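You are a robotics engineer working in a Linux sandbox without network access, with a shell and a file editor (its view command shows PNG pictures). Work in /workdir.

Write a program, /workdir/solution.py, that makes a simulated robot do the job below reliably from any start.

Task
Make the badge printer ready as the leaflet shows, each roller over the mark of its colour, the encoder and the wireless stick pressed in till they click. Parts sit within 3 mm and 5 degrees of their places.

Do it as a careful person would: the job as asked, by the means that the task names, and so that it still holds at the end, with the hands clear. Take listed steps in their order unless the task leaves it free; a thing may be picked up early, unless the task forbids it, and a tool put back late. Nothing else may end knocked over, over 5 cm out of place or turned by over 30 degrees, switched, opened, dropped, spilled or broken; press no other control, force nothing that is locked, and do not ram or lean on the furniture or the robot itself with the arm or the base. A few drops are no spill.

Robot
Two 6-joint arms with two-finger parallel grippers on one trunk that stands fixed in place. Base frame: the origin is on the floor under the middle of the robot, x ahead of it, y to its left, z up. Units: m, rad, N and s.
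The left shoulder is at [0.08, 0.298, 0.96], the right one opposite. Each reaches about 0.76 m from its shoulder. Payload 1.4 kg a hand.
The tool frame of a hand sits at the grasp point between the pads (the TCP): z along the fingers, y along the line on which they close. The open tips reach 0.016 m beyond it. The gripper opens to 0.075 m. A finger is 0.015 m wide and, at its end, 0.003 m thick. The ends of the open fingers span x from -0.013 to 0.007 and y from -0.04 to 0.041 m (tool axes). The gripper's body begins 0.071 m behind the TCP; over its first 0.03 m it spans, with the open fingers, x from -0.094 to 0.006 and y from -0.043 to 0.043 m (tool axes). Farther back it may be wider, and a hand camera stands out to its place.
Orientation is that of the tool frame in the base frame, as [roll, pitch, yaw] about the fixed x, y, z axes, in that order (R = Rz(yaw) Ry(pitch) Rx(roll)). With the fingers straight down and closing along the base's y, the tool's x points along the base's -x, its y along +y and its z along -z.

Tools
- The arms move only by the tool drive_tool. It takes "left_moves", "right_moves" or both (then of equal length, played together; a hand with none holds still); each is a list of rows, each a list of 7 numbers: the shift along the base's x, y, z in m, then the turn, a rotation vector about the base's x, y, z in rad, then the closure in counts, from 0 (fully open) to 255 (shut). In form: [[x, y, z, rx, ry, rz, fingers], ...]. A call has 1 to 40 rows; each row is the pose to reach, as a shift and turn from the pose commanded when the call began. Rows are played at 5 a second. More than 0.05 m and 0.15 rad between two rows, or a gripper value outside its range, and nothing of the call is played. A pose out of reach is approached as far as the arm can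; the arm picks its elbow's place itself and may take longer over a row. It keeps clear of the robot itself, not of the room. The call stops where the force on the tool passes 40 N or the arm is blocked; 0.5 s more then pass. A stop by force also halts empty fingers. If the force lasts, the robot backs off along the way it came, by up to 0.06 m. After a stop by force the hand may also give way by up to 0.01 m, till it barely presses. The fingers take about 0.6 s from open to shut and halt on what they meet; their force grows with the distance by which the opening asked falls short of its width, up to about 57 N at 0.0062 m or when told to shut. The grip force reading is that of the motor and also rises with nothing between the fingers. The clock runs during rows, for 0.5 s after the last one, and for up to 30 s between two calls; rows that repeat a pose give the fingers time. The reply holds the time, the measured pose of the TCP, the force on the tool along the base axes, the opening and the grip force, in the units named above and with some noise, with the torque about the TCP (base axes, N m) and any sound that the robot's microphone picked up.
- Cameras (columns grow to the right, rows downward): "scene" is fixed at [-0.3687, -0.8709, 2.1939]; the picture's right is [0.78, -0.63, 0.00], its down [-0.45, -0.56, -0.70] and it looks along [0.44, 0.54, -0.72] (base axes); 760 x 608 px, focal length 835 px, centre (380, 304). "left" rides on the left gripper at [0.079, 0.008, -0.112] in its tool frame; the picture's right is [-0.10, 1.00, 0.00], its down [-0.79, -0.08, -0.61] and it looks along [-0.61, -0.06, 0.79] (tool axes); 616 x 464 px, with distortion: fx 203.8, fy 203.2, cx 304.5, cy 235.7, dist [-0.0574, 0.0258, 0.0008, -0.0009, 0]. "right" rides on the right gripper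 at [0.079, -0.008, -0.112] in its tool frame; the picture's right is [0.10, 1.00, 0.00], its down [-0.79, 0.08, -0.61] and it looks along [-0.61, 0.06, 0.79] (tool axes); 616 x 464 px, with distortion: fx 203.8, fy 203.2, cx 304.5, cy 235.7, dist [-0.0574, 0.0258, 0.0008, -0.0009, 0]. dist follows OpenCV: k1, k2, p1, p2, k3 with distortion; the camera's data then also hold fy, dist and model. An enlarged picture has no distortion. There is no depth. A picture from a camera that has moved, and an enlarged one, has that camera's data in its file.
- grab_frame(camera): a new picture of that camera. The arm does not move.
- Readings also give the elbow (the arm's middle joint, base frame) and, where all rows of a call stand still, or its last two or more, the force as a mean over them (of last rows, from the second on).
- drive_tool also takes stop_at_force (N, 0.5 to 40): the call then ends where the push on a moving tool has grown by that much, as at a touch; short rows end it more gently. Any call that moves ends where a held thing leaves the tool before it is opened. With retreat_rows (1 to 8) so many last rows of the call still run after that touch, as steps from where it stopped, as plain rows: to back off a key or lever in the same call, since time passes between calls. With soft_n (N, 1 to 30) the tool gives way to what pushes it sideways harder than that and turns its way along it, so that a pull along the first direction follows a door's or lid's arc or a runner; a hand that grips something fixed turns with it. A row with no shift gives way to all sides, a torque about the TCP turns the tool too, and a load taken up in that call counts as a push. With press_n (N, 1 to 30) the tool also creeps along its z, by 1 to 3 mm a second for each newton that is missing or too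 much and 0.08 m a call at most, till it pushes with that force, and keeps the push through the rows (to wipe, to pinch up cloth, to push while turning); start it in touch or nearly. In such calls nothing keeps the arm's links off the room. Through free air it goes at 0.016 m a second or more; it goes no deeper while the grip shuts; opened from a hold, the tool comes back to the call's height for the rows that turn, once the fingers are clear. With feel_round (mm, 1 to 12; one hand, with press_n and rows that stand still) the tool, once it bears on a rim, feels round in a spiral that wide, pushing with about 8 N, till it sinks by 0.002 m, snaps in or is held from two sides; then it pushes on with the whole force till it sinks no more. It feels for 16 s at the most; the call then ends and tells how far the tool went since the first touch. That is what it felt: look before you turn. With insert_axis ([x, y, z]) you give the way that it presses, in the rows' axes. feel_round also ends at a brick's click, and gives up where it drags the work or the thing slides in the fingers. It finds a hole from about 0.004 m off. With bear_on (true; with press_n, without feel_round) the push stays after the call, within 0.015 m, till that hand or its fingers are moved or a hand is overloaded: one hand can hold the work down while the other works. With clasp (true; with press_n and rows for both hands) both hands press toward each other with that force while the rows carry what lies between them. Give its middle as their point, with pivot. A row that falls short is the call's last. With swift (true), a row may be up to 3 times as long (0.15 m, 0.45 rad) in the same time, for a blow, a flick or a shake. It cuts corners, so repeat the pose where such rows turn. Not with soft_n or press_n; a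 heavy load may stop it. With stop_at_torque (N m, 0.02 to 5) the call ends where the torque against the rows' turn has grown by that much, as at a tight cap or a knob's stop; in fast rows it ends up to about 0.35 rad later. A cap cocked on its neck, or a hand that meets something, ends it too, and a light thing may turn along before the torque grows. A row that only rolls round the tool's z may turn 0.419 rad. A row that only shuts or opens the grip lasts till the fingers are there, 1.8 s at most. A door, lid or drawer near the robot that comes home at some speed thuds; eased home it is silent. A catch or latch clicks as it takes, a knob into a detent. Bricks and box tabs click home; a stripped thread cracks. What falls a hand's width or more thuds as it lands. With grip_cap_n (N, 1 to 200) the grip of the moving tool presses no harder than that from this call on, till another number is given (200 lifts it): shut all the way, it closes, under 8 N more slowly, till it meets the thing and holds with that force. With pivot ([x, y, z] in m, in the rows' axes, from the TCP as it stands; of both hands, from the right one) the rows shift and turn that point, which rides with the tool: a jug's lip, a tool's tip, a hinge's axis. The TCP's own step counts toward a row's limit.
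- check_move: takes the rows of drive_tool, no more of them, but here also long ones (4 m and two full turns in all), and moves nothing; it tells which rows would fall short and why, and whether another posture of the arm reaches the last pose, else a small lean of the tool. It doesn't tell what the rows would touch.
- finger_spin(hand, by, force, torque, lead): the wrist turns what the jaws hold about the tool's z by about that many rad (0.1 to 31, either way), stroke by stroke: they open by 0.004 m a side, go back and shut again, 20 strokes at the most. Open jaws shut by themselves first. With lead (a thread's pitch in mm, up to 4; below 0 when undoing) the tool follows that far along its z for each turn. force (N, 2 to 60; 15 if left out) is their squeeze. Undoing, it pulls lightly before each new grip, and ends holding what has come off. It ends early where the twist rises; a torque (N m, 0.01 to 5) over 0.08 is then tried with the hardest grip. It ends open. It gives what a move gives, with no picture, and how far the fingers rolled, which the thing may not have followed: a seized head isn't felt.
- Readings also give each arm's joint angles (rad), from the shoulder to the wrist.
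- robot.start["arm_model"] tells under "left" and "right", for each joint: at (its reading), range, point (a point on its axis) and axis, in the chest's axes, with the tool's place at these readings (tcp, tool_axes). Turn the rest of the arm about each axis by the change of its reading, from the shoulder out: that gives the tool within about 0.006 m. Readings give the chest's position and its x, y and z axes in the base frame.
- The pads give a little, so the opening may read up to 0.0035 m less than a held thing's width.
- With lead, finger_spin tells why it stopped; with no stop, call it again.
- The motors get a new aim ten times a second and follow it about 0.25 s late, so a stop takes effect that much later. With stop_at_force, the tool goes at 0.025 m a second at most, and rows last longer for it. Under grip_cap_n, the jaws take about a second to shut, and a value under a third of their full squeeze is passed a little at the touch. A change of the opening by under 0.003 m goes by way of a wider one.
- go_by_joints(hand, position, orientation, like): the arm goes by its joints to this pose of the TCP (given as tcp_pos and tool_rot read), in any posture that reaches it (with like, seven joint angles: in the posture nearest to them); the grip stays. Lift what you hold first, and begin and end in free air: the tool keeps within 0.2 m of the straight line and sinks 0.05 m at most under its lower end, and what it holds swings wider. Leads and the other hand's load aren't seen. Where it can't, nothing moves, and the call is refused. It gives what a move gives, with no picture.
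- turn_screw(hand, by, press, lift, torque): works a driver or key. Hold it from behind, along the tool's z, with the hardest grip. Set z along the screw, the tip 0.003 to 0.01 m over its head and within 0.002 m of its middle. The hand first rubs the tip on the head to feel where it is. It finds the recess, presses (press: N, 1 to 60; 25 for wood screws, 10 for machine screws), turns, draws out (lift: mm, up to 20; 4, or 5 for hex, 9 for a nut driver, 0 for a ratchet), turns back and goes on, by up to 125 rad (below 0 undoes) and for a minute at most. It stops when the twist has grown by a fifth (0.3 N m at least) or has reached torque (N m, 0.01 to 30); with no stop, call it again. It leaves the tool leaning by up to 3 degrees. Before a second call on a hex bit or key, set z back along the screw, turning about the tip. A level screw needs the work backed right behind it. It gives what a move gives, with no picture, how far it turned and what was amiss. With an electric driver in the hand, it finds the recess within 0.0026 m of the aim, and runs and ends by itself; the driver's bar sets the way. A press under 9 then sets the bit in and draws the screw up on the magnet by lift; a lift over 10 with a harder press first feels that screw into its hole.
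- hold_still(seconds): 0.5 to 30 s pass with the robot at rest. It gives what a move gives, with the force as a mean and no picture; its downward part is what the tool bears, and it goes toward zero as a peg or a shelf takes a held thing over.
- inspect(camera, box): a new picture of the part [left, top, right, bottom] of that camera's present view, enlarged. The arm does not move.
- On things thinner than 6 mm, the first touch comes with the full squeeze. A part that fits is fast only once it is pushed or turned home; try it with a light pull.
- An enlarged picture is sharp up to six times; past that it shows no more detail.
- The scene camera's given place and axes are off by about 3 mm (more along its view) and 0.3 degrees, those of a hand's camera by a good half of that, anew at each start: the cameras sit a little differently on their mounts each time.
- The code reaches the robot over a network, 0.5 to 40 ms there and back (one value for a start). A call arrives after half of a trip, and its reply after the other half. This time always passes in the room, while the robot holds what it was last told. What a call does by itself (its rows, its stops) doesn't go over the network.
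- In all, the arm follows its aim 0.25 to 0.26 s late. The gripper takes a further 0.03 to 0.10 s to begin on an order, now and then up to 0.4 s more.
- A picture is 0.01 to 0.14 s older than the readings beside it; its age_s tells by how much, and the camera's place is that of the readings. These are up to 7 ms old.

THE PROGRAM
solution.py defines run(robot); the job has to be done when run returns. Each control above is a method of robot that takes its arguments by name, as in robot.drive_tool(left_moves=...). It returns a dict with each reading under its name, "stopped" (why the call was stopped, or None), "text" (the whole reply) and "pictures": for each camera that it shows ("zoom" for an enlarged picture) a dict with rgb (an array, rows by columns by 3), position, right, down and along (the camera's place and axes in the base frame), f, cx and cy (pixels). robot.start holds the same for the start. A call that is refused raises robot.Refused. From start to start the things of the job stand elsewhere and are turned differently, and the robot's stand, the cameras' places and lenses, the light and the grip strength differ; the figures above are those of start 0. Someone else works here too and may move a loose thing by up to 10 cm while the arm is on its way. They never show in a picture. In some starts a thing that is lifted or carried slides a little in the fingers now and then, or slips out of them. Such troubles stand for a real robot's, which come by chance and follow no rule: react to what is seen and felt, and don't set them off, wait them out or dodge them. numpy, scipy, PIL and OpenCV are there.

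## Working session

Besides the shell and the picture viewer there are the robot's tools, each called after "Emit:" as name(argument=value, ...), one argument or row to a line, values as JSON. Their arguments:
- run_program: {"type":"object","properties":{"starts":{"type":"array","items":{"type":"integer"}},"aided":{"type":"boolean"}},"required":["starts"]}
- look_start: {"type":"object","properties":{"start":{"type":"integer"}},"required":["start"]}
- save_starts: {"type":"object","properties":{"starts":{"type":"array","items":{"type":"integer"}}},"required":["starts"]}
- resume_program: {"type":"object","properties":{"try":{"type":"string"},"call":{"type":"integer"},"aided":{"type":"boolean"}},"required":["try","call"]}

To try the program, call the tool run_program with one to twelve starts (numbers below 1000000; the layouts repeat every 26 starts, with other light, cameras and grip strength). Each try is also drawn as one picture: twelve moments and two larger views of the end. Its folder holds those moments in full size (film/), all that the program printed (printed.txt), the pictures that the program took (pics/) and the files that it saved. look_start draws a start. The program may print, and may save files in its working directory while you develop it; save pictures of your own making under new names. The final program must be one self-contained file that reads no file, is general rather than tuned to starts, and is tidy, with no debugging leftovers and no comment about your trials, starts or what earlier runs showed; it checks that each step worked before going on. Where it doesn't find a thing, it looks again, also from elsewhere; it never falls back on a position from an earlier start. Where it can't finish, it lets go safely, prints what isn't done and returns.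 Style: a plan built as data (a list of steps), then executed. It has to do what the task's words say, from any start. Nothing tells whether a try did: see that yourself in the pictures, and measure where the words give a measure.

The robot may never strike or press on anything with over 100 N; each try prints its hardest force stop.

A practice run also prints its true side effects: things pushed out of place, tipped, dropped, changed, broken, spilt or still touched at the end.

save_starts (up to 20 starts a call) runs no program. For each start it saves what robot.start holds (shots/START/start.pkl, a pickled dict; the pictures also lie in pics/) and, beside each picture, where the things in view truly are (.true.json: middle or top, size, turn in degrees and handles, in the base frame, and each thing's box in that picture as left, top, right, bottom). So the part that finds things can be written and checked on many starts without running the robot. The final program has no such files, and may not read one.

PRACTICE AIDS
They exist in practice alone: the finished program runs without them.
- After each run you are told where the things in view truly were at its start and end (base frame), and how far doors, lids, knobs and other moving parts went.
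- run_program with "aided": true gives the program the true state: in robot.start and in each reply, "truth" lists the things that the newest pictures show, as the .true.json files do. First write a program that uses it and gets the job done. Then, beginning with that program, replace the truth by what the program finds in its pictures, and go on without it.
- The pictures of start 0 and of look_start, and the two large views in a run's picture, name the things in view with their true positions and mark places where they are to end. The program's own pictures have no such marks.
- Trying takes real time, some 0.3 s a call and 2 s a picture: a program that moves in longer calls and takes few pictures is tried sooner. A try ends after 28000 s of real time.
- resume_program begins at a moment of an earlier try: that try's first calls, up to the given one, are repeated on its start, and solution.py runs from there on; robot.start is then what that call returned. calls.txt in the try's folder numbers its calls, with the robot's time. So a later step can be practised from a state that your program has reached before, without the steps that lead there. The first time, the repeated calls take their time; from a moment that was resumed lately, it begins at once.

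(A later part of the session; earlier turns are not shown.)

View /workdir/runs/044_start66/film.png

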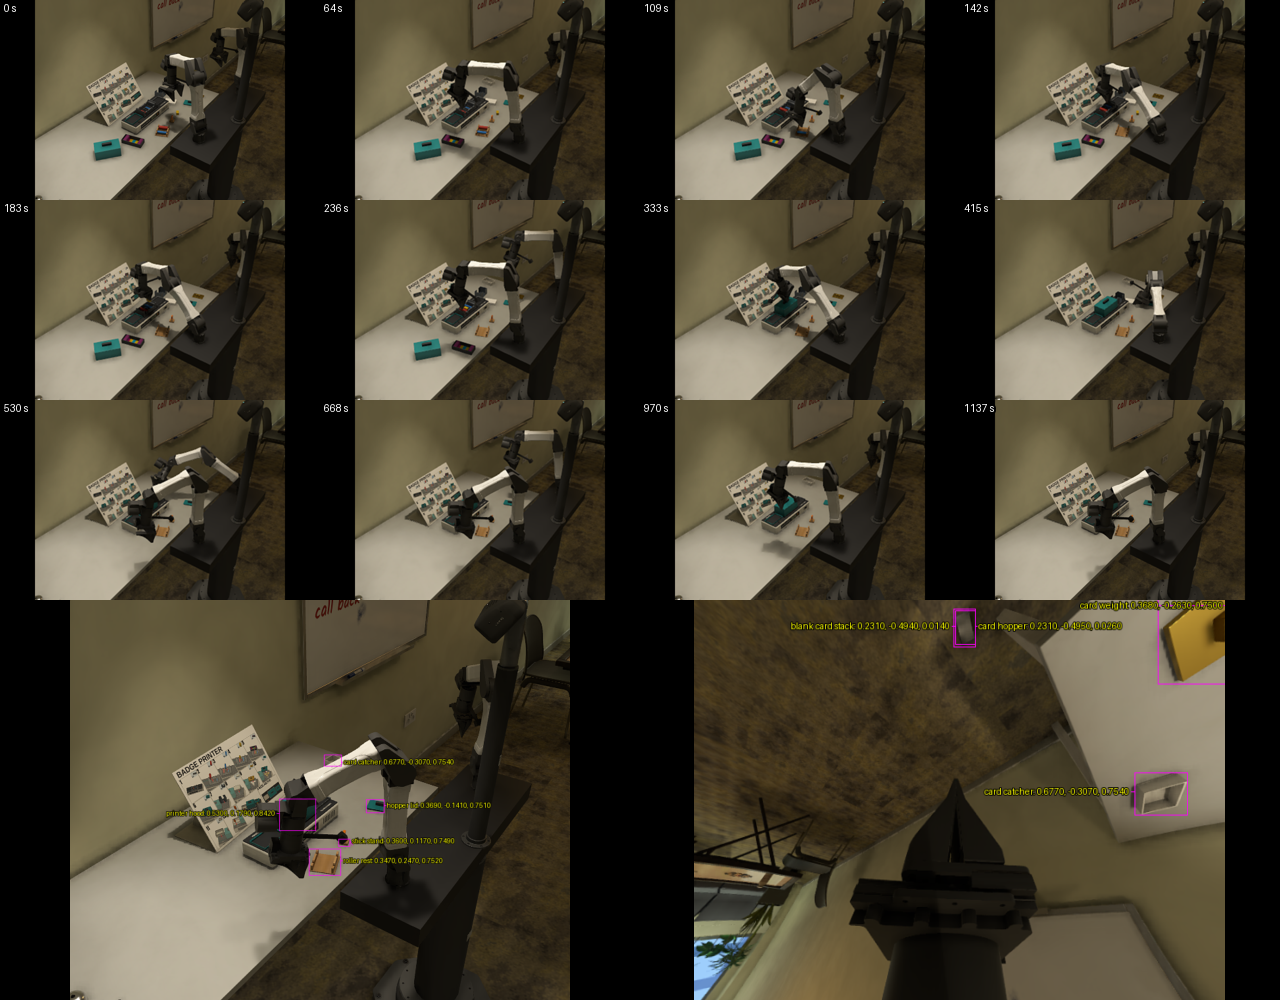

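```bash
cd /workdir/runs/044_start66; sed -n 353,440p log.txt | cut -c1-230
```

```text
PLAN card stack left cost2.0 w54 gap 72 tilt25u q[-55  65  47  58 -23 106] -> tilt25u q[ -12   49   53   70   25 -105] to [531.3 55.4 843.5]  c177 4.0s
  r p28 dq[-85.4 -49.8 56.1 9.9 -17.1 -33.5] miss[-0.0 -0.1 -0.1 0.5 0.1 -0.2] mm[-1.3 0.9 0.8] gap10.9 t394 c178 
  l p28 dq[-105.0 59.8 -55.2 -2.4 -22.7 105.7] miss[-0.2 0.1 0.1 -0.1 0.1 -1.0] mm[-1.6 -0.3 -1.8] gap72.2 t407 c180 
    pic74 card stack q0.92 n63 d[0.1 -3.6 -1.3 -0.1 -0.1 0.2] sd[1.5 1.8 1.5 0.3 0.3 0.5]
  l p8 dq[0.5 3.6 1.2 -4.9 -0.2 1.2] miss[0.1 0.0 -0.2 -0.1 0.1 -0.0] mm[1.4 -0.3 0.9] gap72.2 t410 c182 
    pic75 card stack q0.93 n68 d[-0.2 0.4 -0.2 0.1 -0.0 -0.0] sd[0.8 1.0 0.8 0.3 0.3 0.2]
  l p8 dq[-0.2 1.9 0.6 -2.2 -0.1 0.0] miss[0.1 0.2 -0.2 0.1 0.1 -0.1] mm[0.4 0.5 -1.0] gap72.2 t412 c184 
  fingers 0.0 -> 53.6
  l p8 dq[0.0 -3.6 -1.2 4.8 0.0 0.0] miss[-0.0 0.5 -0.2 0.3 -0.1 0.1] mm[-0.9 1.5 -4.1] gap53.6 t418 c186 
    pic76 card stack q0.85 n59 d[-0.1 0.9 1.4 -0.8 -0.4 -0.3] sd[1.1 1.6 1.8 2.0 1.2 1.2]
    pic76 card stack q0.85 n59 d[-0.1 0.9 1.4 -0.8 -0.4 -0.3] sd[1.1 4.6 5.4 7.0 1.2 1.2]
    pic76 card stack q0.85 n60 d[-0.1 0.9 1.4 -0.8 -0.6 -0.3] sd[3.4 8.0 9.4 12.0 5.0 5.0]
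RELEASE cost1.1 gap62 drop0.042 at[531.3 55.4 0.7] wanted [531.3 55.4 0.7]
  l p28 dq[41.9 -14.4 2.8 12.8 47.3 -211.7] miss[-0.0 -0.1 0.3 -0.2 -0.9 0.6] mm[-0.3 1.9 -1.9] gap53.6 t440 c190 REL[-0.9 1.5 71.0 0.9 -0.5 -0.5]
    pic77 card stack q0.90 n67 d[0.0 0.1 0.1 0.0 0.0 -0.1] sd[0.3 0.3 0.4 0.5 0.3 0.3]
    pic77 card stack q0.91 n68 d[0.0 0.2 0.2 0.3 0.2 -0.1] sd[1.1 4.5 5.3 7.0 1.2 1.2]
    pic77 card stack q0.91 n68 d[-0.0 0.2 0.2 0.4 0.2 -0.1] sd[3.3 7.9 9.3 12.0 5.0 5.0]
    pic77 ? q0.71 n66 d[-0.4 -2.8 1.1 0.0 -0.1 0.1] sd[1.4 1.7 1.2 0.3 0.3 0.3]
  l p8 dq[-0.2 0.7 2.7 -3.6 0.8 -1.1] miss[-0.0 0.2 -0.0 -0.1 -0.3 0.1] mm[0.1 0.7 -1.9] gap53.6 t443 c192 REL[0.1 0.8 52.9 0.3 -0.0 -0.0]
    pic78 card stack q0.91 n64 d[-0.0 0.0 0.1 -0.0 0.0 -0.0] sd[0.3 0.3 0.4 0.5 0.3 0.3]
    pic78 card stack q0.92 n64 d[-0.1 0.1 0.1 0.3 0.2 -0.0] sd[1.1 4.5 5.3 7.0 1.2 1.2]
    pic78 card stack q0.92 n64 d[-0.1 0.1 0.1 0.3 0.3 -0.0] sd[3.3 7.8 9.2 12.0 5.0 5.0]
    pic78 ? q0.76 n78 d[-0.2 -0.6 0.2 -0.2 -0.0 -0.0] sd[0.8 1.1 0.8 0.2 0.2 0.2]
    pic78 hopper q0.97 n9 d[-0.0 0.0 0.0 0.0 -0.0 0.0] sd[0.4 0.3 0.4 0.2 0.2 0.2]
  l p5 dq[0.0 0.0 0.0 0.0 0.4 -0.6] miss[-0.0 0.2 -0.4 0.4 -0.2 0.1] mm[0.2 0.2 0.0] gap53.6 t445 c194 REL[0.7 0.3 53.3 0.4 0.4 0.3]
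  l p5 dq[0.0 -0.2 0.0 0.0 0.0 0.0] miss[-0.1 0.1 -0.0 -0.0 -0.0 -0.1] mm[-0.2 -0.4 -1.2] gap53.6 t447 c195 REL[0.8 -0.2 53.8 0.3 0.3 0.3]
    pic79 card stack q0.91 n65 d[-0.0 -0.0 0.0 0.0 0.0 -0.0] sd[0.3 0.3 0.4 0.5 0.3 0.3]
    pic79 card stack q0.91 n65 d[-0.0 0.0 0.1 0.3 0.2 -0.0] sd[1.1 4.5 5.3 7.0 1.2 1.2]
    pic79 card stack q0.91 n65 d[-0.1 0.0 0.1 0.3 0.2 -0.0] sd[3.3 7.8 9.2 12.0 5.0 5.0]
    pic79 ? q0.70 n72 d[-0.0 -0.6 0.3 -0.1 0.1 -0.0] sd[0.8 1.2 0.8 0.2 0.2 0.2]
    pic79 hopper q0.62 n6 d[0.2 0.0 -0.0 -0.0 0.0 0.1] sd[0.3 0.4 0.4 0.2 0.2 0.2]
    pic80 card stack q0.90 n64 d[-0.0 -0.0 0.0 0.0 0.0 -0.0] sd[0.3 0.3 0.4 0.5 0.3 0.3]
    pic80 card stack q0.91 n64 d[-0.1 0.0 0.1 0.2 0.2 -0.0] sd[1.1 4.5 5.3 7.0 1.2 1.2]
    pic80 card stack q0.91 n64 d[-0.1 0.0 0.1 0.2 0.2 -0.0] sd[3.3 7.8 9.2 12.0 5.0 5.0]
    pic80 ? q0.70 n72 d[-0.1 -0.0 0.1 -0.0 0.1 -0.0] sd[0.3 0.3 0.5 0.2 0.1 0.1]
    pic80 hopper q0.70 n7 d[0.1 0.0 -0.0 0.0 0.0 0.0] sd[0.2 0.3 0.4 0.2 0.2 0.2]
    pic81 card stack q0.91 n64 d[0.0 0.0 0.0 0.0 0.0 0.0] sd[0.3 0.3 0.4 0.5 0.3 0.3]
    pic81 card stack q0.91 n64 d[-0.0 0.0 0.0 0.3 0.1 0.0] sd[1.1 4.5 5.3 7.0 1.2 1.2]
    pic81 card stack q0.91 n64 d[-0.0 0.1 0.0 0.3 0.2 0.0] sd[3.3 7.8 9.2 12.0 5.0 5.0]
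    pic81 ? q0.71 n73 d[-0.0 -0.0 0.0 -0.0 0.0 -0.0] sd[0.3 0.3 0.5 0.2 0.1 0.1]
    pic81 hopper q0.69 n7 d[0.0 0.0 -0.0 0.0 0.0 0.0] sd[0.2 0.3 0.3 0.2 0.1 0.2]
  l p5 dq[0.0 -0.2 0.0 0.0 0.0 0.0] miss[-0.1 0.1 0.1 -0.1 0.1 0.0] mm[-0.3 -0.6 -1.4] gap53.6 t449 c199 REL[0.5 -0.5 53.7 0.4 0.1 0.2]
  l p5 dq[0.0 -0.2 0.0 0.0 -0.2 0.0] miss[-0.0 0.2 0.1 -0.1 0.1 -0.0] mm[-0.4 -0.2 -1.8] gap53.6 t451 c200 REL[0.5 -0.3 53.2 0.5 0.1 0.3]
  l p5 dq[0.0 -0.2 0.0 0.0 0.0 0.0] miss[0.0 -0.3 0.2 -0.1 0.1 0.0] mm[0.1 0.0 2.1] gap53.6 t452 c201 REL[1.0 -0.4 57.2 0.3 -0.4 0.2]
    pic82 card stack q0.90 n64 d[-0.0 0.0 0.0 0.0 0.0 0.0] sd[0.3 0.3 0.4 0.5 0.3 0.3]
    pic82 card stack q0.90 n64 d[-0.0 0.0 0.1 0.2 0.1 0.0] sd[1.1 4.5 5.3 7.0 1.2 1.2]
    pic82 card stack q0.90 n64 d[-0.1 0.0 0.1 0.2 0.2 0.0] sd[3.3 7.8 9.2 12.0 5.0 5.0]
    pic82 ? q0.68 n69 d[-0.2 -0.9 0.1 -0.1 0.0 -0.1] sd[0.8 1.3 0.7 0.2 0.2 0.2]
    pic82 hopper q0.41 n4 d[0.2 0.0 -0.0 -0.0 0.0 0.0] sd[0.3 0.4 0.4 0.2 0.2 0.2]
  l p4 dq[0.0 1.4 0.0 0.0 0.0 0.0] miss[-0.0 0.1 0.1 -0.1 0.0 0.0] mm[-0.4 -0.2 -1.0] gap53.6 t455 c203 REL[-1.6 0.7 44.0 0.8 1.1 0.3]
  l p4 dq[-0.0 0.6 -0.6 0.0 -0.0 -0.0] miss[0.0 -0.3 0.3 0.1 0.0 -0.0] mm[-1.0 0.4 1.2] gap53.6 t456 c204 REL[-1.0 0.4 43.2 0.7 1.2 0.4]
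    pic83 card stack q0.89 n60 d[0.0 -0.0 0.0 0.0 0.0 -0.0] sd[0.3 0.3 0.4 0.5 0.3 0.3]
    pic83 card stack q0.89 n60 d[-0.0 0.0 0.0 0.1 0.1 -0.0] sd[1.1 4.5 5.3 7.0 1.2 1.2]
    pic83 card stack q0.89 n60 d[-0.0 0.0 0.0 0.1 0.2 -0.0] sd[3.3 7.8 9.2 12.0 5.0 5.0]
    pic83 ? q0.70 n79 d[-0.2 -0.5 0.2 -0.1 -0.1 -0.1] sd[0.8 1.2 0.7 0.2 0.2 0.2]
    pic83 hopper q0.62 n12 d[-0.2 -0.1 -0.0 0.0 -0.0 -0.0] sd[0.3 0.3 0.4 0.2 0.2 0.2]
  fingers 62.6 -> 62.6
  l p8 dq[0.0 -1.4 -6.7 8.0 0.0 0.0] miss[0.0 -0.0 -0.3 0.1 -0.0 -0.0] mm[0.5 0.0 1.2] gap62.6 t461 c207 
    pic84 ? q0.57 n173 d[-0.0 -0.7 -0.4 -0.1 -0.5 0.0] sd[1.0 1.3 0.8 0.2 0.2 0.2]
    pic84 hopper q0.60 n72 d[-0.6 0.1 0.0 0.0 0.0 0.0] sd[0.3 0.3 0.4 0.2 0.2 0.2]
    pic84 card stack q0.62 n23 d[-1.2 0.8 -0.0 0.0 -0.0 0.0] sd[0.5 0.5 0.4 0.2 0.2 0.4]
    pic84 card stack q0.69 n29 d[-1.0 -0.5 -5.3 -1.9 1.3 -0.3] sd[5.0 5.0 5.0 6.0 6.0 6.0]
  l p8 dq[0.0 0.1 -5.8 5.7 0.0 0.0] miss[0.0 -0.0 -0.1 0.1 -0.0 0.2] mm[0.1 0.3 0.9] gap62.6 t464 c209 
    pic85 ? q0.58 n185 d[0.4 0.2 -0.2 0.0 -0.3 -0.0] sd[0.9 1.2 0.7 0.2 0.2 0.2]
    pic85 hopper q0.60 n73 d[-0.3 0.0 0.0 0.0 -0.0 -0.0] sd[0.3 0.3 0.4 0.2 0.1 0.2]
    pic85 card stack q0.54 n22 d[-1.1 0.8 -0.1 0.0 -0.0 0.1] sd[0.5 0.5 0.4 0.2 0.2 0.4]
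    pic85 card stack q0.65 n27 d[-0.9 1.6 -1.3 5.4 -1.0 0.5] sd[5.0 5.0 5.0 6.0 6.0 6.0]
DONE card stack False [-0.9 1.6 -1.3 5.4 -1.0 0.5] t464
SAY card stack: it does not sit right
SHOVE none
SHOVE none
PLAN card stack right cost6.9 w58 gap 75 skew-8/0 tilt55d q[ 26  54  59  27 -44 -37] -> tilt50d q[ 27  55  46  48 -43 -50] to [531.1 55.4 837.6]  c210 86.0s
  l p28 dq[63.0 -48.6 62.5 -18.6 -24.3 106.6] miss[-0.2 -0.5 -0.1 0.1 0.1 -0.2] mm[1.2 -0.4 2.4] gap62.6 t501 c211 
  r p28 dq[76.0 49.5 -45.1 -31.6 -44.3 -36.4] miss[0.2 0.3 -0.0 0.1 0.8 0.5] mm[-0.3 -0.2 -3.7] gap75.0 t509 c213 
  r p8 dq[-0.1 2.5 3.3 -6.2 -0.8 -0.4] miss[-0.1 0.2 0.3 0.0 0.2 0.0] mm[-0.6 -2.2 -4.2] gap75.0 t512 c215 
  r p5 dq[0.0 0.0 -0.5 0.0 -0.7 0.0] miss[-0.1 0.0 -0.3 -0.1 0.4 0.1] mm[3.1 -0.2 1.9] gap75.0 t513 c217 
  r p5 dq[0.0 0.0 0.0 0.7 -0.5 0.0] miss[-0.0 0.0 -0.0 0.4 -0.1 -0.1] mm[-0.9 -0.7 -0.5] gap75.0 t515 c218 
  r p8 dq[0.2 1.9 1.9 -4.5 0.6 0.0] miss[-0.0 -0.0 -0.2 0.1 -0.0 -0.1] mm[0.8 -0.1 1.0] gap75.0 t517 c219 
  fingers 0.0 -> 59.5
  r p8 dq[-0.1 -3.2 -2.4 5.7 -0.0 -0.1] miss[-0.0 0.6 0.1 0.2 -0.0 -0.6] mm[-1.5 -1.2 -6.9] gap58.6 t522 c221 REL[-1.6 0.6 28.9 5.4 -0.8 -7.5]
    pic88 WIDE q0.45 n32 d[0.6 -7.7 1.0 -8.8 -2.2 -0.1] sd[2.2 8.0 7.0 12.0 5.0 5.0]
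    pic88 WIDE q0.44 n32 d[-1.7 -6.9 1.7 -7.7 -1.2 -7.1] sd[2.5 7.9 7.0 11.9 5.3 5.0]
    pic89 card stack q0.40 n30 d[-0.0 0.9 -0.1 0.0 -0.1 -0.5] sd[0.9 1.6 1.5 2.0 1.2 1.2]
    pic89 card stack q0.40 n30 d[-0.0 0.8 -0.3 -0.2 -0.1 -0.5] sd[0.9 4.6 4.0 7.0 1.2 1.2]
    pic89 card stack q0.40 n30 d[0.3 0.8 -0.4 -0.4 -0.2 -1.0] sd[2.2 7.9 7.1 12.0 5.0 5.0]
RELEASE cost2.1 gap67 drop0.036000000000000004 at[531.1 55.4 0.8] wanted [531.1 55.4 0.8]
  r p28 dq[-1.6 6.0 -21.3 22.1 -9.3 -8.2] miss[0.0 0.4 -0.4 0.5 1.3 0.3] mm[1.4 -2.3 -4.8] gap58.6 t527 c224 REL[1.3 -2.8 69.2 -1.2 0.3 -0.8]
    pic90 card stack q0.30 n9 d[-0.1 0.0 -0.1 0.2 0.1 -0.1] sd[0.2 0.3 0.3 0.5 0.3 0.3]
```

```bash
cd /workdir/runs/044_start66; sed -n 440,604p log.txt | cut -c1-200; cat /workdir/dev/rv.py
```

```text
    pic90 card stack q0.30 n9 d[-0.1 0.0 -0.1 0.2 0.1 -0.1] sd[0.2 0.3 0.3 0.5 0.3 0.3]
    pic90 card stack q0.30 n9 d[-0.3 0.6 -1.0 -0.8 0.2 -0.4] sd[0.9 4.6 4.0 7.0 1.2 1.2]
    pic90 card stack q0.41 n14 d[0.5 -7.6 0.8 -0.0 1.1 3.2] sd[2.2 8.0 7.0 12.0 5.0 5.0]
    pic90 ? q0.39 n90 d[-1.5 -0.4 2.2 0.0 -0.0 0.0] sd[2.4 1.9 1.7 0.3 0.4 0.3]
    pic90 ? q0.39 n88 d[-1.3 -0.5 2.2 0.0 -0.2 -0.0] sd[4.8 4.3 4.2 0.7 0.7 0.7]
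    pic90 hopper q0.09 n11 d[-0.1 0.0 -0.0 0.0 -0.0 -0.0] sd[0.3 0.3 0.4 0.2 0.2 0.2]
  r p8 dq[0.1 -0.3 3.8 -4.0 -1.1 -0.5] miss[0.0 -0.1 0.1 0.1 0.8 -0.1] mm[1.1 -1.5 -1.3] gap58.6 t530 c226 REL[1.2 -1.8 53.7 -0.7 -0.3 -0.3]
    pic91 card stack q0.41 n13 d[-0.0 0.0 -0.0 0.0 0.1 0.0] sd[0.2 0.3 0.3 0.5 0.3 0.3]
    pic91 card stack q0.42 n13 d[-0.0 -0.0 0.1 0.2 0.4 0.2] sd[0.9 4.6 4.0 7.0 1.2 1.2]
    pic91 card stack q0.51 n18 d[0.9 -7.0 2.3 1.7 0.8 2.9] sd[2.2 8.0 7.1 12.0 5.0 5.0]
    pic91 ? q0.50 n107 d[-0.7 0.6 0.2 -0.0 0.0 0.0] sd[1.2 1.1 1.0 0.2 0.2 0.2]
    pic91 ? q0.49 n106 d[-0.5 0.6 0.2 -0.0 -0.0 -0.0] sd[4.2 4.0 3.9 0.6 0.6 0.6]
    pic91 hopper q0.14 n12 d[-0.1 0.0 0.2 -0.0 -0.0 -0.0] sd[0.3 0.3 0.4 0.2 0.2 0.2]
  r p5 dq[0.0 0.0 0.0 -0.5 -1.0 0.0] miss[0.1 0.0 -0.1 0.3 0.7 -0.1] mm[0.4 -0.9 -1.2] gap58.6 t533 c228 REL[1.6 -0.7 54.8 -0.2 -0.4 -0.1]
  r p5 dq[0.0 0.0 0.0 0.0 -0.5 -0.4] miss[0.0 -0.1 0.2 -0.2 0.4 -0.1] mm[0.7 -0.4 -0.5] gap58.6 t535 c229 REL[1.8 -0.2 55.1 -0.1 -0.9 0.2]
  r p5 dq[0.0 0.0 0.0 0.0 -0.3 0.0] miss[-0.0 0.1 -0.2 0.1 -0.3 -0.1] mm[-0.3 0.5 0.2] gap58.6 t536 c230 REL[0.7 1.0 55.9 0.3 -0.7 0.6]
    pic92 card stack q0.44 n13 d[-0.0 -0.1 0.1 -0.2 0.0 -0.0] sd[0.2 0.3 0.3 0.5 0.3 0.3]
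    pic92 card stack q0.46 n14 d[0.4 -2.3 -0.3 -0.9 0.2 0.6] sd[0.9 4.6 4.0 7.0 1.2 1.2]
    pic92 card stack q0.44 n13 d[0.2 -2.9 -0.1 -0.8 0.4 1.2] sd[2.2 8.0 7.1 12.0 5.0 5.0]
    pic92 ? q0.45 n100 d[-0.9 1.0 0.1 -0.0 0.0 0.1] sd[1.5 1.3 1.1 0.2 0.2 0.2]
    pic92 ? q0.46 n102 d[-1.0 1.0 0.0 -0.0 0.1 0.2] sd[4.3 4.0 3.9 0.6 0.6 0.6]
    pic92 hopper q0.11 n10 d[0.1 0.1 -0.0 -0.0 0.0 -0.0] sd[0.3 0.3 0.4 0.2 0.2 0.2]
  r p5 dq[0.0 0.0 0.0 -0.4 0.0 1.0] miss[0.0 0.0 -0.1 -0.4 -0.0 0.3] mm[1.2 0.7 1.0] gap58.6 t538 c232 REL[2.7 1.3 57.5 0.4 -0.3 -0.2]
  r p5 dq[0.0 0.0 0.0 0.5 0.0 -0.3] miss[0.0 -0.1 0.3 -0.8 0.1 0.4] mm[0.9 1.0 0.7] gap58.6 t540 c233 REL[2.4 1.5 57.5 0.4 -0.4 -0.2]
  r p5 dq[0.0 0.0 0.0 0.6 0.0 -0.7] miss[0.0 0.0 -0.1 -0.4 0.0 0.3] mm[1.1 0.7 0.9] gap58.6 t541 c234 REL[2.5 1.4 57.5 0.4 -0.6 -0.0]
    pic93 card stack q0.39 n12 d[-0.1 -0.0 -0.0 0.0 0.0 -0.1] sd[0.2 0.3 0.3 0.5 0.3 0.3]
    pic93 card stack q0.41 n12 d[0.2 -1.3 0.5 0.5 0.1 0.2] sd[0.9 4.6 4.0 7.0 1.2 1.2]
    pic93 card stack q0.47 n15 d[1.2 -7.4 1.7 0.9 0.5 2.4] sd[2.2 8.0 7.1 12.0 5.0 5.0]
    pic93 ? q0.45 n98 d[-0.5 0.5 0.3 -0.0 0.0 0.1] sd[1.5 1.3 1.1 0.2 0.2 0.2]
    pic93 ? q0.44 n98 d[-0.4 0.4 0.6 0.0 -0.0 0.0] sd[4.3 4.0 3.9 0.6 0.6 0.6]
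    pic93 hopper q0.12 n10 d[0.2 0.0 -0.1 0.0 0.0 0.0] sd[0.3 0.3 0.4 0.2 0.2 0.2]
  r p5 dq[0.0 0.0 0.0 0.4 0.0 0.0] miss[-0.0 -0.1 0.2 -0.1 -0.1 -0.0] mm[-0.3 -0.1 -0.1] gap58.6 t544 c236 REL[1.1 0.3 56.5 0.3 -0.2 -0.1]
  r p5 dq[0.0 0.0 0.0 0.0 0.0 -0.2] miss[-0.0 0.2 -0.5 0.5 0.0 -0.3] mm[0.5 -0.3 0.1] gap58.6 t545 c237 REL[1.8 -0.0 56.6 0.2 -0.4 0.1]
  r p5 dq[0.0 0.2 0.0 0.0 -0.3 0.0] miss[0.0 -0.3 0.5 -0.4 0.1 0.2] mm[-0.1 0.1 0.6] gap58.6 t547 c238 REL[0.8 0.4 55.6 0.4 -0.2 0.1]
    pic94 card stack q0.42 n13 d[-0.0 0.0 -0.0 0.0 0.0 0.0] sd[0.2 0.3 0.3 0.5 0.3 0.3]
    pic94 card stack q0.42 n13 d[-0.0 0.0 0.2 0.3 0.2 0.0] sd[0.9 4.6 4.0 7.0 1.2 1.2]
    pic94 card stack q0.48 n15 d[0.8 -7.3 1.8 0.9 0.9 3.1] sd[2.2 8.0 7.1 12.0 5.0 5.0]
    pic94 ? q0.50 n109 d[0.1 -0.1 -0.0 -0.1 -0.0 -0.0] sd[1.4 1.3 1.1 0.2 0.2 0.2]
    pic94 ? q0.50 n109 d[0.2 -0.3 -0.5 -0.2 -0.0 -0.0] sd[4.3 4.0 3.9 0.6 0.6 0.6]
    pic94 hopper q0.14 n11 d[0.0 0.2 0.2 -0.0 -0.0 0.0] sd[0.3 0.3 0.4 0.2 0.1 0.2]
  r p4 dq[0.0 1.1 0.0 0.0 0.0 0.0] miss[0.0 0.5 -0.4 0.4 -0.1 -0.2] mm[-0.6 -0.2 -2.9] gap58.6 t549 c240 REL[-1.8 -0.8 42.1 -0.2 1.1 0.2]
  r p4 dq[0.0 1.0 -0.5 -0.5 0.0 0.0] miss[0.0 0.1 0.2 -0.1 0.0 0.0] mm[-0.7 0.1 -1.9] gap58.6 t551 c241 REL[-0.8 0.1 34.1 -0.3 1.3 0.2]
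    pic95 card stack q0.18 n2 d[-0.0 -0.0 -0.0 0.0 0.0 -0.0] sd[0.2 0.3 0.3 0.5 0.3 0.3]
    pic95 card stack q0.17 n2 d[-0.0 -0.8 0.0 0.1 0.4 0.1] sd[0.9 4.6 4.0 7.0 1.2 1.2]
    pic95 card stack q0.17 n2 d[-0.3 -1.1 2.0 -3.8 1.2 0.0] sd[2.2 8.0 7.1 12.0 5.0 5.0]
    pic95 ? q0.48 n100 d[-0.7 0.5 0.2 0.0 0.1 0.1] sd[1.3 1.2 1.0 0.2 0.2 0.2]
    pic95 ? q0.48 n103 d[-1.7 2.6 2.3 0.9 0.3 0.5] sd[4.2 3.9 3.9 0.6 0.6 0.6]
    pic95 hopper q0.15 n10 d[0.3 0.0 -0.4 0.1 0.1 0.0] sd[0.3 0.3 0.4 0.2 0.1 0.2]
  fingers 67.6 -> 67.6
  r p8 dq[-0.1 -1.4 -6.4 7.9 -0.0 -0.1] miss[0.0 0.1 -0.6 0.4 0.1 0.2] mm[0.7 0.4 2.5] gap67.6 t556 c244 
    pic96 ? q0.45 n102 d[-0.3 -0.3 0.3 -0.1 -0.0 -0.1] sd[1.5 1.3 1.1 0.2 0.2 0.2]
    pic96 ? q0.45 n103 d[-0.2 -0.6 0.1 -0.1 -0.1 -0.1] sd[4.4 4.1 3.9 0.6 0.6 0.6]
    pic96 hopper q0.31 n38 d[-0.2 0.3 0.2 -0.0 -0.0 0.0] sd[0.3 0.3 0.3 0.2 0.2 0.2]
    pic96 card stack q0.08 n0 d[0.0 0.0 0.0 0.0 -0.0 0.0] sd[0.5 0.5 0.4 0.2 0.2 0.4]
    pic96 card stack q0.97 n9 d[-0.1 0.2 5.9 3.9 0.2 1.3] sd[5.0 5.0 5.0 6.0 6.0 6.0]
  r p8 dq[-0.0 0.4 -6.5 6.1 -0.0 -0.0] miss[0.0 0.4 -0.6 0.4 -0.1 -0.3] mm[-0.1 0.6 -1.1] gap67.6 t560 c246 
    pic97 ? q0.43 n93 d[-1.6 0.7 -0.4 -0.1 0.2 0.3] sd[1.3 1.2 0.9 0.2 0.2 0.2]
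    pic97 ? q0.44 n95 d[-1.8 0.6 -0.5 -0.1 0.3 0.3] sd[4.5 4.2 3.9 0.6 0.6 0.6]
    pic97 hopper q0.31 n35 d[0.3 0.1 0.1 -0.0 -0.1 0.1] sd[0.3 0.4 0.3 0.2 0.2 0.2]
    pic97 card stack q0.11 n1 d[0.4 -0.0 0.0 -0.0 0.0 -0.1] sd[0.5 0.5 0.4 0.2 0.2 0.4]
    pic97 card stack q0.95 n14 d[0.2 -0.5 5.6 3.7 -0.0 1.3] sd[5.0 5.0 5.0 6.0 6.0 6.0]
DONE card stack False [0.2 -0.5 5.6 3.7 -0.0 1.3] t559
SAY card stack: it does not sit right
PLAN card stack left cost6.0 w56 gap 73 skew0/10 tilt28d q[-26  46  60  50  20  60] -> tilt30d q[-23  54  40  70  28  62] to [531.3 55.6 825.8]  c247 52.2s
  r p28 dq[-74.2 -59.8 75.2 2.5 54.4 46.7] miss[0.1 -0.4 0.2 -0.2 -0.3 0.0] mm[1.1 1.1 1.0] gap67.6 t597 c249 
  l p28 dq[-75.8 43.5 -47.6 -7.1 20.0 60.6] miss[-0.2 0.4 -0.5 0.5 -0.2 -0.4] mm[-0.9 -0.8 -1.2] gap73.8 t605 c251 
    pic98 card stack q0.53 n17 d[0.8 2.7 1.0 1.0 -0.1 0.1] sd[1.7 1.9 1.6 1.0 1.0 1.0]
    pic98 card stack q0.60 n20 d[0.7 3.7 1.5 0.6 -0.1 -0.0] sd[4.0 4.1 3.8 1.2 1.2 1.2]
    pic99 card stack q0.51 n9 d[-0.0 0.2 0.1 0.0 -0.0 -0.0] sd[0.3 1.0 0.5 0.9 0.6 0.4]
    pic99 card stack q0.54 n10 d[-0.1 1.2 0.6 0.0 0.0 0.1] sd[3.6 3.7 3.5 1.0 0.9 0.7]
  l p8 dq[0.1 1.2 5.4 -6.6 -0.7 0.5] miss[0.1 0.3 -0.4 0.5 0.0 0.1] mm[-0.1 0.6 -0.9] gap73.8 t608 c254 
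    pic100 card stack q0.28 n7 d[-0.8 -0.4 0.1 0.2 0.1 -0.1] sd[0.8 1.3 0.8 0.9 0.6 0.4]
    pic100 card stack q0.32 n9 d[-0.8 0.1 0.3 0.4 -0.1 0.0] sd[3.6 3.8 3.6 1.0 0.9 0.7]
    pic101 card stack q0.41 n5 d[-0.5 -0.2 -0.1 0.0 0.0 -0.1] sd[0.8 1.3 0.8 0.9 0.6 0.4]
    pic101 card stack q0.50 n7 d[-0.8 0.8 0.4 0.1 -0.0 0.0] sd[3.6 3.8 3.6 1.0 0.9 0.7]
SAY card stack: it is not where it was
  l p28 dq[43.9 -28.0 1.6 13.2 -8.1 -46.7] miss[0.1 -0.7 0.8 0.3 -0.2 0.0] mm[-4.8 -0.1 0.3] gap0.0 t613 c257 
  r p28 dq[71.4 22.8 -48.5 6.6 11.3 21.3] miss[-0.0 -0.0 0.5 -0.4 0.1 0.2] mm[0.4 -0.4 -2.4] gap0.0 t618 c258 
    pic102 ? q0.53 n147 d[1.3 1.1 -0.0 0.2 -0.0 0.0] sd[2.1 2.2 1.6 0.3 0.3 0.3]
    pic102 ? q0.54 n149 d[1.1 1.2 -0.0 0.3 0.1 0.1] sd[5.8 5.3 4.6 0.7 0.7 0.7]
    pic103 ? q0.59 n6 d[-0.0 -0.0 -0.0 -0.0 0.0 0.0] sd[0.4 0.4 0.4 0.1 0.2 0.1]
    pic105 ? q0.50 n153 d[0.4 -0.7 -1.1 -0.2 0.2 0.1] sd[2.7 2.3 2.0 0.3 0.3 0.3]
    pic105 ? q0.50 n146 d[0.0 -0.7 -1.4 -0.2 0.4 0.1] sd[6.5 5.3 5.3 0.7 0.7 0.7]
    pic104 catcher q0.67 n45 d[-0.0 -0.2 0.1 -0.0 0.0 -0.0] sd[0.7 1.0 1.1 0.2 0.2 0.3]
ROUND [102, 103, 104, 105] prin1.00 leaf0.72 rest0.45 stan0.45 stac0.60 weig0.45 lid0.45 catc0.63
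  l p28 dq[3.6 -8.8 13.2 15.7 -5.3 6.2] miss[-0.1 -0.3 0.2 -0.4 -0.2 -0.1] mm[0.5 -0.1 1.0] gap0.0 t631 c263 
  r p28 dq[4.4 -9.5 14.4 15.4 -6.6 7.0] miss[0.0 -0.2 -0.2 0.0 -0.7 -0.0] mm[-0.7 2.0 1.8] gap0.0 t634 c264 
    pic106 ? q0.62 n244 d[-0.5 0.7 -0.4 0.1 0.1 0.0] sd[1.7 2.1 1.5 0.2 0.2 0.3]
    pic107 ? q0.51 n28 d[0.0 0.1 0.1 0.0 0.0 -0.0] sd[0.4 0.4 0.4 0.1 0.1 0.1]
    pic107 ? q0.50 n27 d[0.0 0.2 0.4 0.1 0.0 0.0] sd[5.2 4.9 4.6 0.6 0.6 0.6]
    pic109 ? q0.64 n234 d[-1.0 0.3 -1.2 -0.1 0.1 0.0] sd[2.3 2.2 1.9 0.2 0.2 0.3]
    pic106 roller rest q0.12 n15 d[-0.3 -0.3 0.3 0.0 0.0 0.0] sd[0.5 0.5 0.6 0.2 0.2 0.2]
    pic106 roller rest q0.78 n93 d[2.6 2.3 -1.9 0.2 -0.1 -0.4] sd[4.9 4.7 4.0 0.6 0.6 0.6]
    pic109 roller rest q0.77 n65 d[0.6 0.3 0.1 0.0 0.1 -0.1] sd[0.6 0.5 0.6 0.2 0.2 0.2]
    pic106 stick stand q0.75 n30 d[0.1 -0.1 0.5 -0.1 0.1 0.2] sd[0.6 0.7 1.2 0.4 0.4 0.8]
    pic109 stick stand q0.78 n32 d[-0.1 -0.1 -0.1 0.0 -0.0 0.0] sd[0.4 0.5 0.6 0.2 0.2 0.7]
    pic108 card weight q0.62 n28 d[-0.0 -0.0 -0.0 -0.0 0.0 -0.1] sd[0.6 0.7 0.9 0.2 0.2 0.6]
    pic108 hopper lid q0.59 n23 d[-0.0 0.1 0.3 0.0 0.0 -0.0] sd[0.3 0.4 0.7 0.2 0.2 0.3]
    pic109 hopper lid q0.60 n24 d[-0.0 0.1 0.3 0.0 0.0 -0.0] sd[0.3 0.3 0.6 0.2 0.2 0.2]
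    pic106 WIDE q0.77 n6 d[1.3 4.8 2.7 -0.3 -0.6 0.1] sd[2.2 40.9 3.9 9.5 1.5 5.9]
    pic109 card stack q0.94 n8 d[-0.6 2.9 -1.0 -1.4 0.2 1.1] sd[1.6 6.1 2.7 6.9 1.2 4.5]
    pic106 catcher q0.73 n26 d[1.3 -1.4 -2.1 0.2 -0.1 0.2] sd[1.1 1.2 2.6 0.3 0.3 0.3]
    pic108 catcher q0.59 n32 d[-0.1 0.0 0.1 -0.0 0.0 0.0] sd[0.4 0.7 0.9 0.2 0.1 0.3]
ROUND [106, 107, 108, 109] prin1.00 leaf0.72 rest0.76 stan0.71 stac0.69 weig0.56 lid0.53 catc0.65
FOUND printer [528.6 186.8 1.0], leaflet [785.1 221.0 5.6], roller rest [342.7 247.7 24.5], stick stand [358.0 118.5 20.4], feed roller [528.1 213.0 1.1], cleaning roller [529.7 160.9 1.1], encoder [5
PLAN card stack right cost9.3 w57 gap 75 skew0/-10 tilt35d q[ 32  59  40  55 -24 -51] -> tilt30d q[31 47 77 31 13 31] to [493.4 -59.8 740.0]  c268 62.1s
  l p28 dq[28.7 -7.0 27.4 -16.1 -5.5 -20.1] miss[-0.1 -0.2 0.1 -0.3 -0.1 0.1] mm[0.5 0.5 0.3] gap0.0 t668 c269 
  r p28 dq[6.4 45.0 -37.8 -22.3 -27.5 -80.0] miss[0.1 0.4 -0.1 0.2 0.0 0.4] mm[-1.4 -0.1 -3.8] gap74.7 t673 c270 
    pic110 card stack q0.88 n22 d[1.9 0.6 1.1 -1.7 -0.6 1.8] sd[1.9 3.0 1.9 4.3 1.1 3.4]
  r p8 dq[-0.9 -1.0 9.3 -8.6 -2.9 -2.1] miss[0.1 -0.2 0.2 -0.3 -0.3 0.0] mm[-0.8 1.8 1.0] gap74.7 t677 c272 
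    pic111 card stack q0.91 n21 d[-0.7 -0.2 -0.3 1.1 0.1 -0.5] sd[1.0 1.7 1.0 1.9 0.7 0.8]
  r p8 dq[0.3 1.9 1.6 -2.9 1.6 0.4] miss[-0.1 -0.0 -0.4 0.3 0.3 0.1] mm[1.5 -0.8 2.0] gap74.7 t679 c274 
  r p5 dq[0.4 0.0 0.0 0.3 0.7 0.0] miss[-0.0 -0.1 0.2 -0.3 0.2 0.1] mm[0.9 0.0 0.7] gap74.7 t681 c275 
  r p5 dq[0.0 0.0 0.0 0.2 -0.2 0.0] miss[-0.1 0.1 -0.1 -0.1 -0.5 -0.0] mm[0.5 1.0 0.5] gap74.7 t682 c276 
  r p5 dq[0.0 0.0 0.0 0.3 0.2 0.0] miss[0.0 -0.1 0.1 0.3 -0.1 0.1] mm[-2.0 -0.3 -0.4] gap74.7 t684 c277 
  r p5 dq[0.0 0.0 0.0 -0.4 0.3 0.0] miss[0.0 -0.1 0.1 -0.4 -0.0 0.0] mm[0.6 0.9 0.5] gap74.7 t686 c278 
  fingers 0.0 -> 61.1
SAY card stack: the fingers missed it
  fingers 71.1 -> 71.0
  r p28 dq[-10.6 -35.9 11.7 19.4 35.4 73.9] miss[-0.1 0.2 0.7 1.1 -0.3 -0.2] mm[-5.2 -2.2 -7.5] gap59.5 t695 c281 
  l p28 dq[-32.2 17.6 -42.2 0.7 11.1 14.0] miss[0.0 0.4 -0.0 -0.1 -0.1 -0.1] mm[1.1 0.6 -2.8] gap0.0 t700 c282 
    pic112 ? q0.54 n135 d[1.3 0.8 1.1 0.2 -0.0 0.0] sd[2.0 2.1 1.5 0.3 0.3 0.3]
    pic112 ? q0.55 n137 d[1.0 1.0 1.2 0.3 0.1 0.0] sd[5.7 5.2 4.6 0.7 0.7 0.7]
    pic113 ? q0.60 n4 d[-0.0 -0.0 -0.0 -0.0 0.0 0.0] sd[0.4 0.4 0.4 0.1 0.2 0.1]
    pic115 ? q0.43 n116 d[2.2 -0.2 -0.2 -0.1 -0.1 -0.1] sd[2.7 2.2 2.0 0.3 0.3 0.3]
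    pic115 ? q0.43 n118 d[2.1 -0.2 -0.5 -0.1 0.1 -0.1] sd[6.4 5.3 5.3 0.7 0.7 0.7]
    pic114 catcher q0.65 n43 d[-0.1 -0.0 -0.0 0.0 0.0 -0.0] sd[0.7 1.0 1.2 0.2 0.2 0.3]
ROUND [112, 113, 114, 115] prin1.00 leaf0.72 rest0.45 stan0.45 stac0.48 weig0.45 lid0.45 catc0.61
  l p28 dq[3.7 -10.2 14.0 16.3 -5.2 6.3] miss[0.0 -0.3 0.0 -0.2 0.0 0.1] mm[0.3 0.3 1.5] gap0.0 t719 c287 
  r p28 dq[4.5 -10.0 14.6 13.6 -6.1 7.6] miss[0.0 0.4 0.2 0.1 -0.2 -0.0] mm[-0.8 0.2 -3.2] gap59.2 t722 c288 
    pic116 ? q0.58 n215 d[-1.6 -0.1 -0.6 0.1 0.1 -0.1] sd[1.7 2.1 1.5 0.2 0.2 0.3]
    pic117 ? q0.49 n27 d[-0.0 0.1 0.1 0.0 0.0 -0.0] sd[0.4 0.4 0.5 0.1 0.1 0.1]
    pic117 ? q0.50 n27 d[-0.1 0.3 0.3 0.1 0.0 -0.0] sd[5.2 4.9 4.6 0.6 0.6 0.6]
    pic119 ? q0.59 n191 d[-0.2 -0.3 -0.6 -0.0 0.1 -0.0] sd[2.3 2.1 1.9 0.2 0.2 0.3]
    pic116 roller rest q0.11 n13 d[-0.5 -0.4 0.5 0.0 0.1 0.1] sd[0.4 0.5 0.6 0.2 0.2 0.2]
    pic116 roller rest q0.79 n94 d[2.2 2.2 -1.6 0.2 -0.1 -0.3] sd[4.9 4.7 4.0 0.6 0.6 0.6]
    pic119 roller rest q0.79 n61 d[0.4 0.3 0.2 0.0 0.1 -0.1] sd[0.6 0.5 0.6 0.2 0.2 0.2]
    pic116 stick stand q0.77 n31 d[0.1 -0.1 0.5 -0.1 0.1 0.1] sd[0.6 0.7 1.2 0.4 0.4 0.7]
    pic119 stick stand q0.77 n32 d[-0.1 -0.1 -0.1 0.0 -0.0 0.0] sd[0.4 0.4 0.6 0.2 0.2 0.6]
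    pic118 card weight q0.51 n23 d[-0.2 0.0 0.1 0.0 0.0 -0.0] sd[0.5 0.7 0.9 0.2 0.2 0.4]
    pic118 card weight q0.55 n25 d[-0.6 -0.2 -0.9 -0.0 0.0 -0.1] sd[4.6 4.8 3.8 0.6 0.6 0.7]
    pic118 hopper lid q0.53 n21 d[0.0 0.1 0.2 -0.0 0.0 -0.0] sd[0.3 0.4 0.6 0.2 0.2 0.2]
    pic118 hopper lid q0.60 n24 d[0.2 0.7 2.5 -0.0 -0.1 -0.1] sd[4.6 4.6 3.6 0.6 0.6 0.6]
    pic119 hopper lid q0.53 n21 d[-0.0 0.0 0.2 -0.0 0.0 -0.0] sd[0.3 0.3 0.6 0.2 0.2 0.2]
    pic119 hopper lid q0.59 n23 d[0.1 0.6 2.3 -0.1 -0.1 -0.1] sd[4.6 4.6 3.6 0.6 0.6 0.6]
    pic116 card stack q0.07 n1 d[0.3 0.3 -0.8 0.2 -0.0 0.0] sd[1.5 1.6 2.4 0.9 0.9 0.5]
    pic116 card stack q0.15 n3 d[6.7 1.0 3.6 -0.1 -0.4 0.5] sd[6.0 4.7 6.1 1.0 1.1 0.8]
    pic119 card stack q0.15 n3 d[-0.7 -0.7 1.5 -0.2 0.1 -0.1] sd[1.4 1.5 2.1 0.8 0.8 0.5]
    pic119 card stack q0.47 n11 d[-5.5 4.6 -3.6 0.1 0.4 0.6] sd[4.7 4.7 4.7 1.0 1.0 0.8]
    pic116 catcher q0.74 n28 d[1.1 -1.3 -0.7 0.1 -0.1 0.2] sd[1.1 1.2 3.0 0.4 0.3 0.3]
    pic118 catcher q0.49 n13 d[-2.1 0.1 6.7 -0.4 0.6 0.1] sd[2.3 3.3 3.8 0.5 0.5 0.5]
    pic118 catcher q0.56 n16 d[-4.3 -1.1 6.4 -0.5 0.5 -0.2] sd[6.2 5.8 6.4 0.8 0.8 0.8]
    pic119 hopper lid q0.57 n22 d[0.0 0.1 0.5 0.0 -0.1 -0.0] sd[0.4 0.6 1.6 0.4 0.3 0.6]
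ROUND [116, 117, 118, 119] prin1.00 leaf0.72 rest0.76 stan0.70 stac0.48 weig0.45 lid0.50 catc0.67
FOUND printer [528.5 186.8 1.0], leaflet [784.9 221.2 5.6], roller rest [342.6 247.7 24.5], stick stand [357.9 118.4 20.5], feed roller [528.0 213.0 1.1], cleaning roller [529.5 160.9 1.2], encoder [5
PLAN card stack left cost3.0 w54 gap 72 tilt30d q[-26  53  45  65  28  59] -> tilt30d q[-24  48  50  61  26  62] to [531.1 55.9 831.8]  c292 1.4s
  r p28 dq[-76.1 -13.2 33.3 -21.5 -4.4 -28.7] miss[0.0 -0.1 0.4 -0.3 -0.2 0.1] mm[0.2 1.0 -1.6] gap59.2 t739 c293 
  l p28 dq[-47.9 44.9 -36.7 -8.6 21.9 38.3] miss[-0.1 0.3 -0.1 0.0 -0.3 -0.5] mm[-0.3 0.1 -2.2] gap72.2 t745 c294 
    pic120 card stack q0.26 n14 d[2.1 3.6 -3.6 0.6 -0.7 0.1] sd[1.8 2.0 2.2 0.8 0.8 0.5]
    pic120 card stack q0.24 n14 d[3.1 3.8 0.8 -0.2 -0.3 0.1] sd[4.0 4.1 4.1 1.0 1.0 0.8]
    pic121 card stack q0.25 n6 d[1.9 1.7 -2.9 0.4 -0.4 0.1] sd[1.8 2.0 2.2 0.8 0.8 0.5]
    pic121 card stack q0.29 n7 d[1.6 0.8 -3.7 0.1 -0.2 -0.1] sd[4.0 4.1 4.1 1.0 1.0 0.8]
SAY card stack: it is not where it was
   !! ['heard: thud, thud']
  fingers 69.2 -> 69.1
# review of a run: python rv.py RUN pic[:name] ...
from lib import *
def shapes():
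    pr=make_printer(); ps=make_parts(pr); S={t.name:t.shape for t in [pr,make_leaflet()]+ps+make_holders({p.name:p for p in ps})}; S['body']=HAND_BODY
    for g in range(77): S[g]=fingers(g)
    return S
SH=shapes()
def rundir(r): return '/workdir/runs/'+r if os.path.isdir('/workdir/runs/'+r) else sorted(glob.glob('/workdir/runs/%s*'%r))[0]
def load(r):
    d=rundir(r); L=pickle.load(open(d+'/log.pkl','rb')); L['pics']=sorted(glob.glob(d+'/pics/*_zoom.png'),key=lambda p:int(os.path.basename(p).split('_')[0])); return L
def view_of(L,f): return View(loadpic(L['pics'][f['n']-1]),f['cam'],f.get('grey'))
def others_of(f): return [(SH[n],T) for n,T in f['others'] if n in SH]
if __name__=='__main__':
    L=load(sys.argv[1]); ims=[]
    for a in sys.argv[2:]:
        n=int(a.rstrip('r')); fs=[f for f in L['fits'] if f['n']==n]
        if not fs or a.endswith('r'): ims.append(cv2.imread(L['pics'][n-1])); continue
        v=view_of(L,fs[0]); im=np.clip(v.rgb[...,::-1]*(200/np.percentile(v.rgb,97)),0,255).astype(np.uint8).copy()
        fs=list({f['name']:f for f in fs[::-1] if f['name'] in SH}.values())
        for i,f in enumerate(fs):
            s=Strokes(View(loadpic(L['pics'][n-1]),f['cam'],f.get('grey')),SH[f['name']],f['pose'],others_of(f))
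            for p,t,l in zip(s.at,s.tangent,s.length):
                cv2.line(im,tuple(int(x) for x in (p-t*l*.25)*16),tuple(int(x) for x in (p+t*l*.25)*16),[(0,255,0),(255,0,255),(0,255,255),(255,255,0)][i%4],1,cv2.LINE_AA,4)
        cv2.putText(im,a,(4,16),0,.6,(255,255,255),2); ims.append(im)
    ims=[cv2.resize(i,(616,462)) for i in ims]
    while len(ims)%2 and len(ims)>1: ims.append(ims[0]*0)
    cv2.imwrite('ov.png',np.vstack([np.hstack(ims[i:i+2]) for i in range(0,len(ims),2)]))
```

```bash
cd /workdir/dev; python rv.py 044_start66 83 84 85 85r 86r 98r
```

```text
(no output)
```

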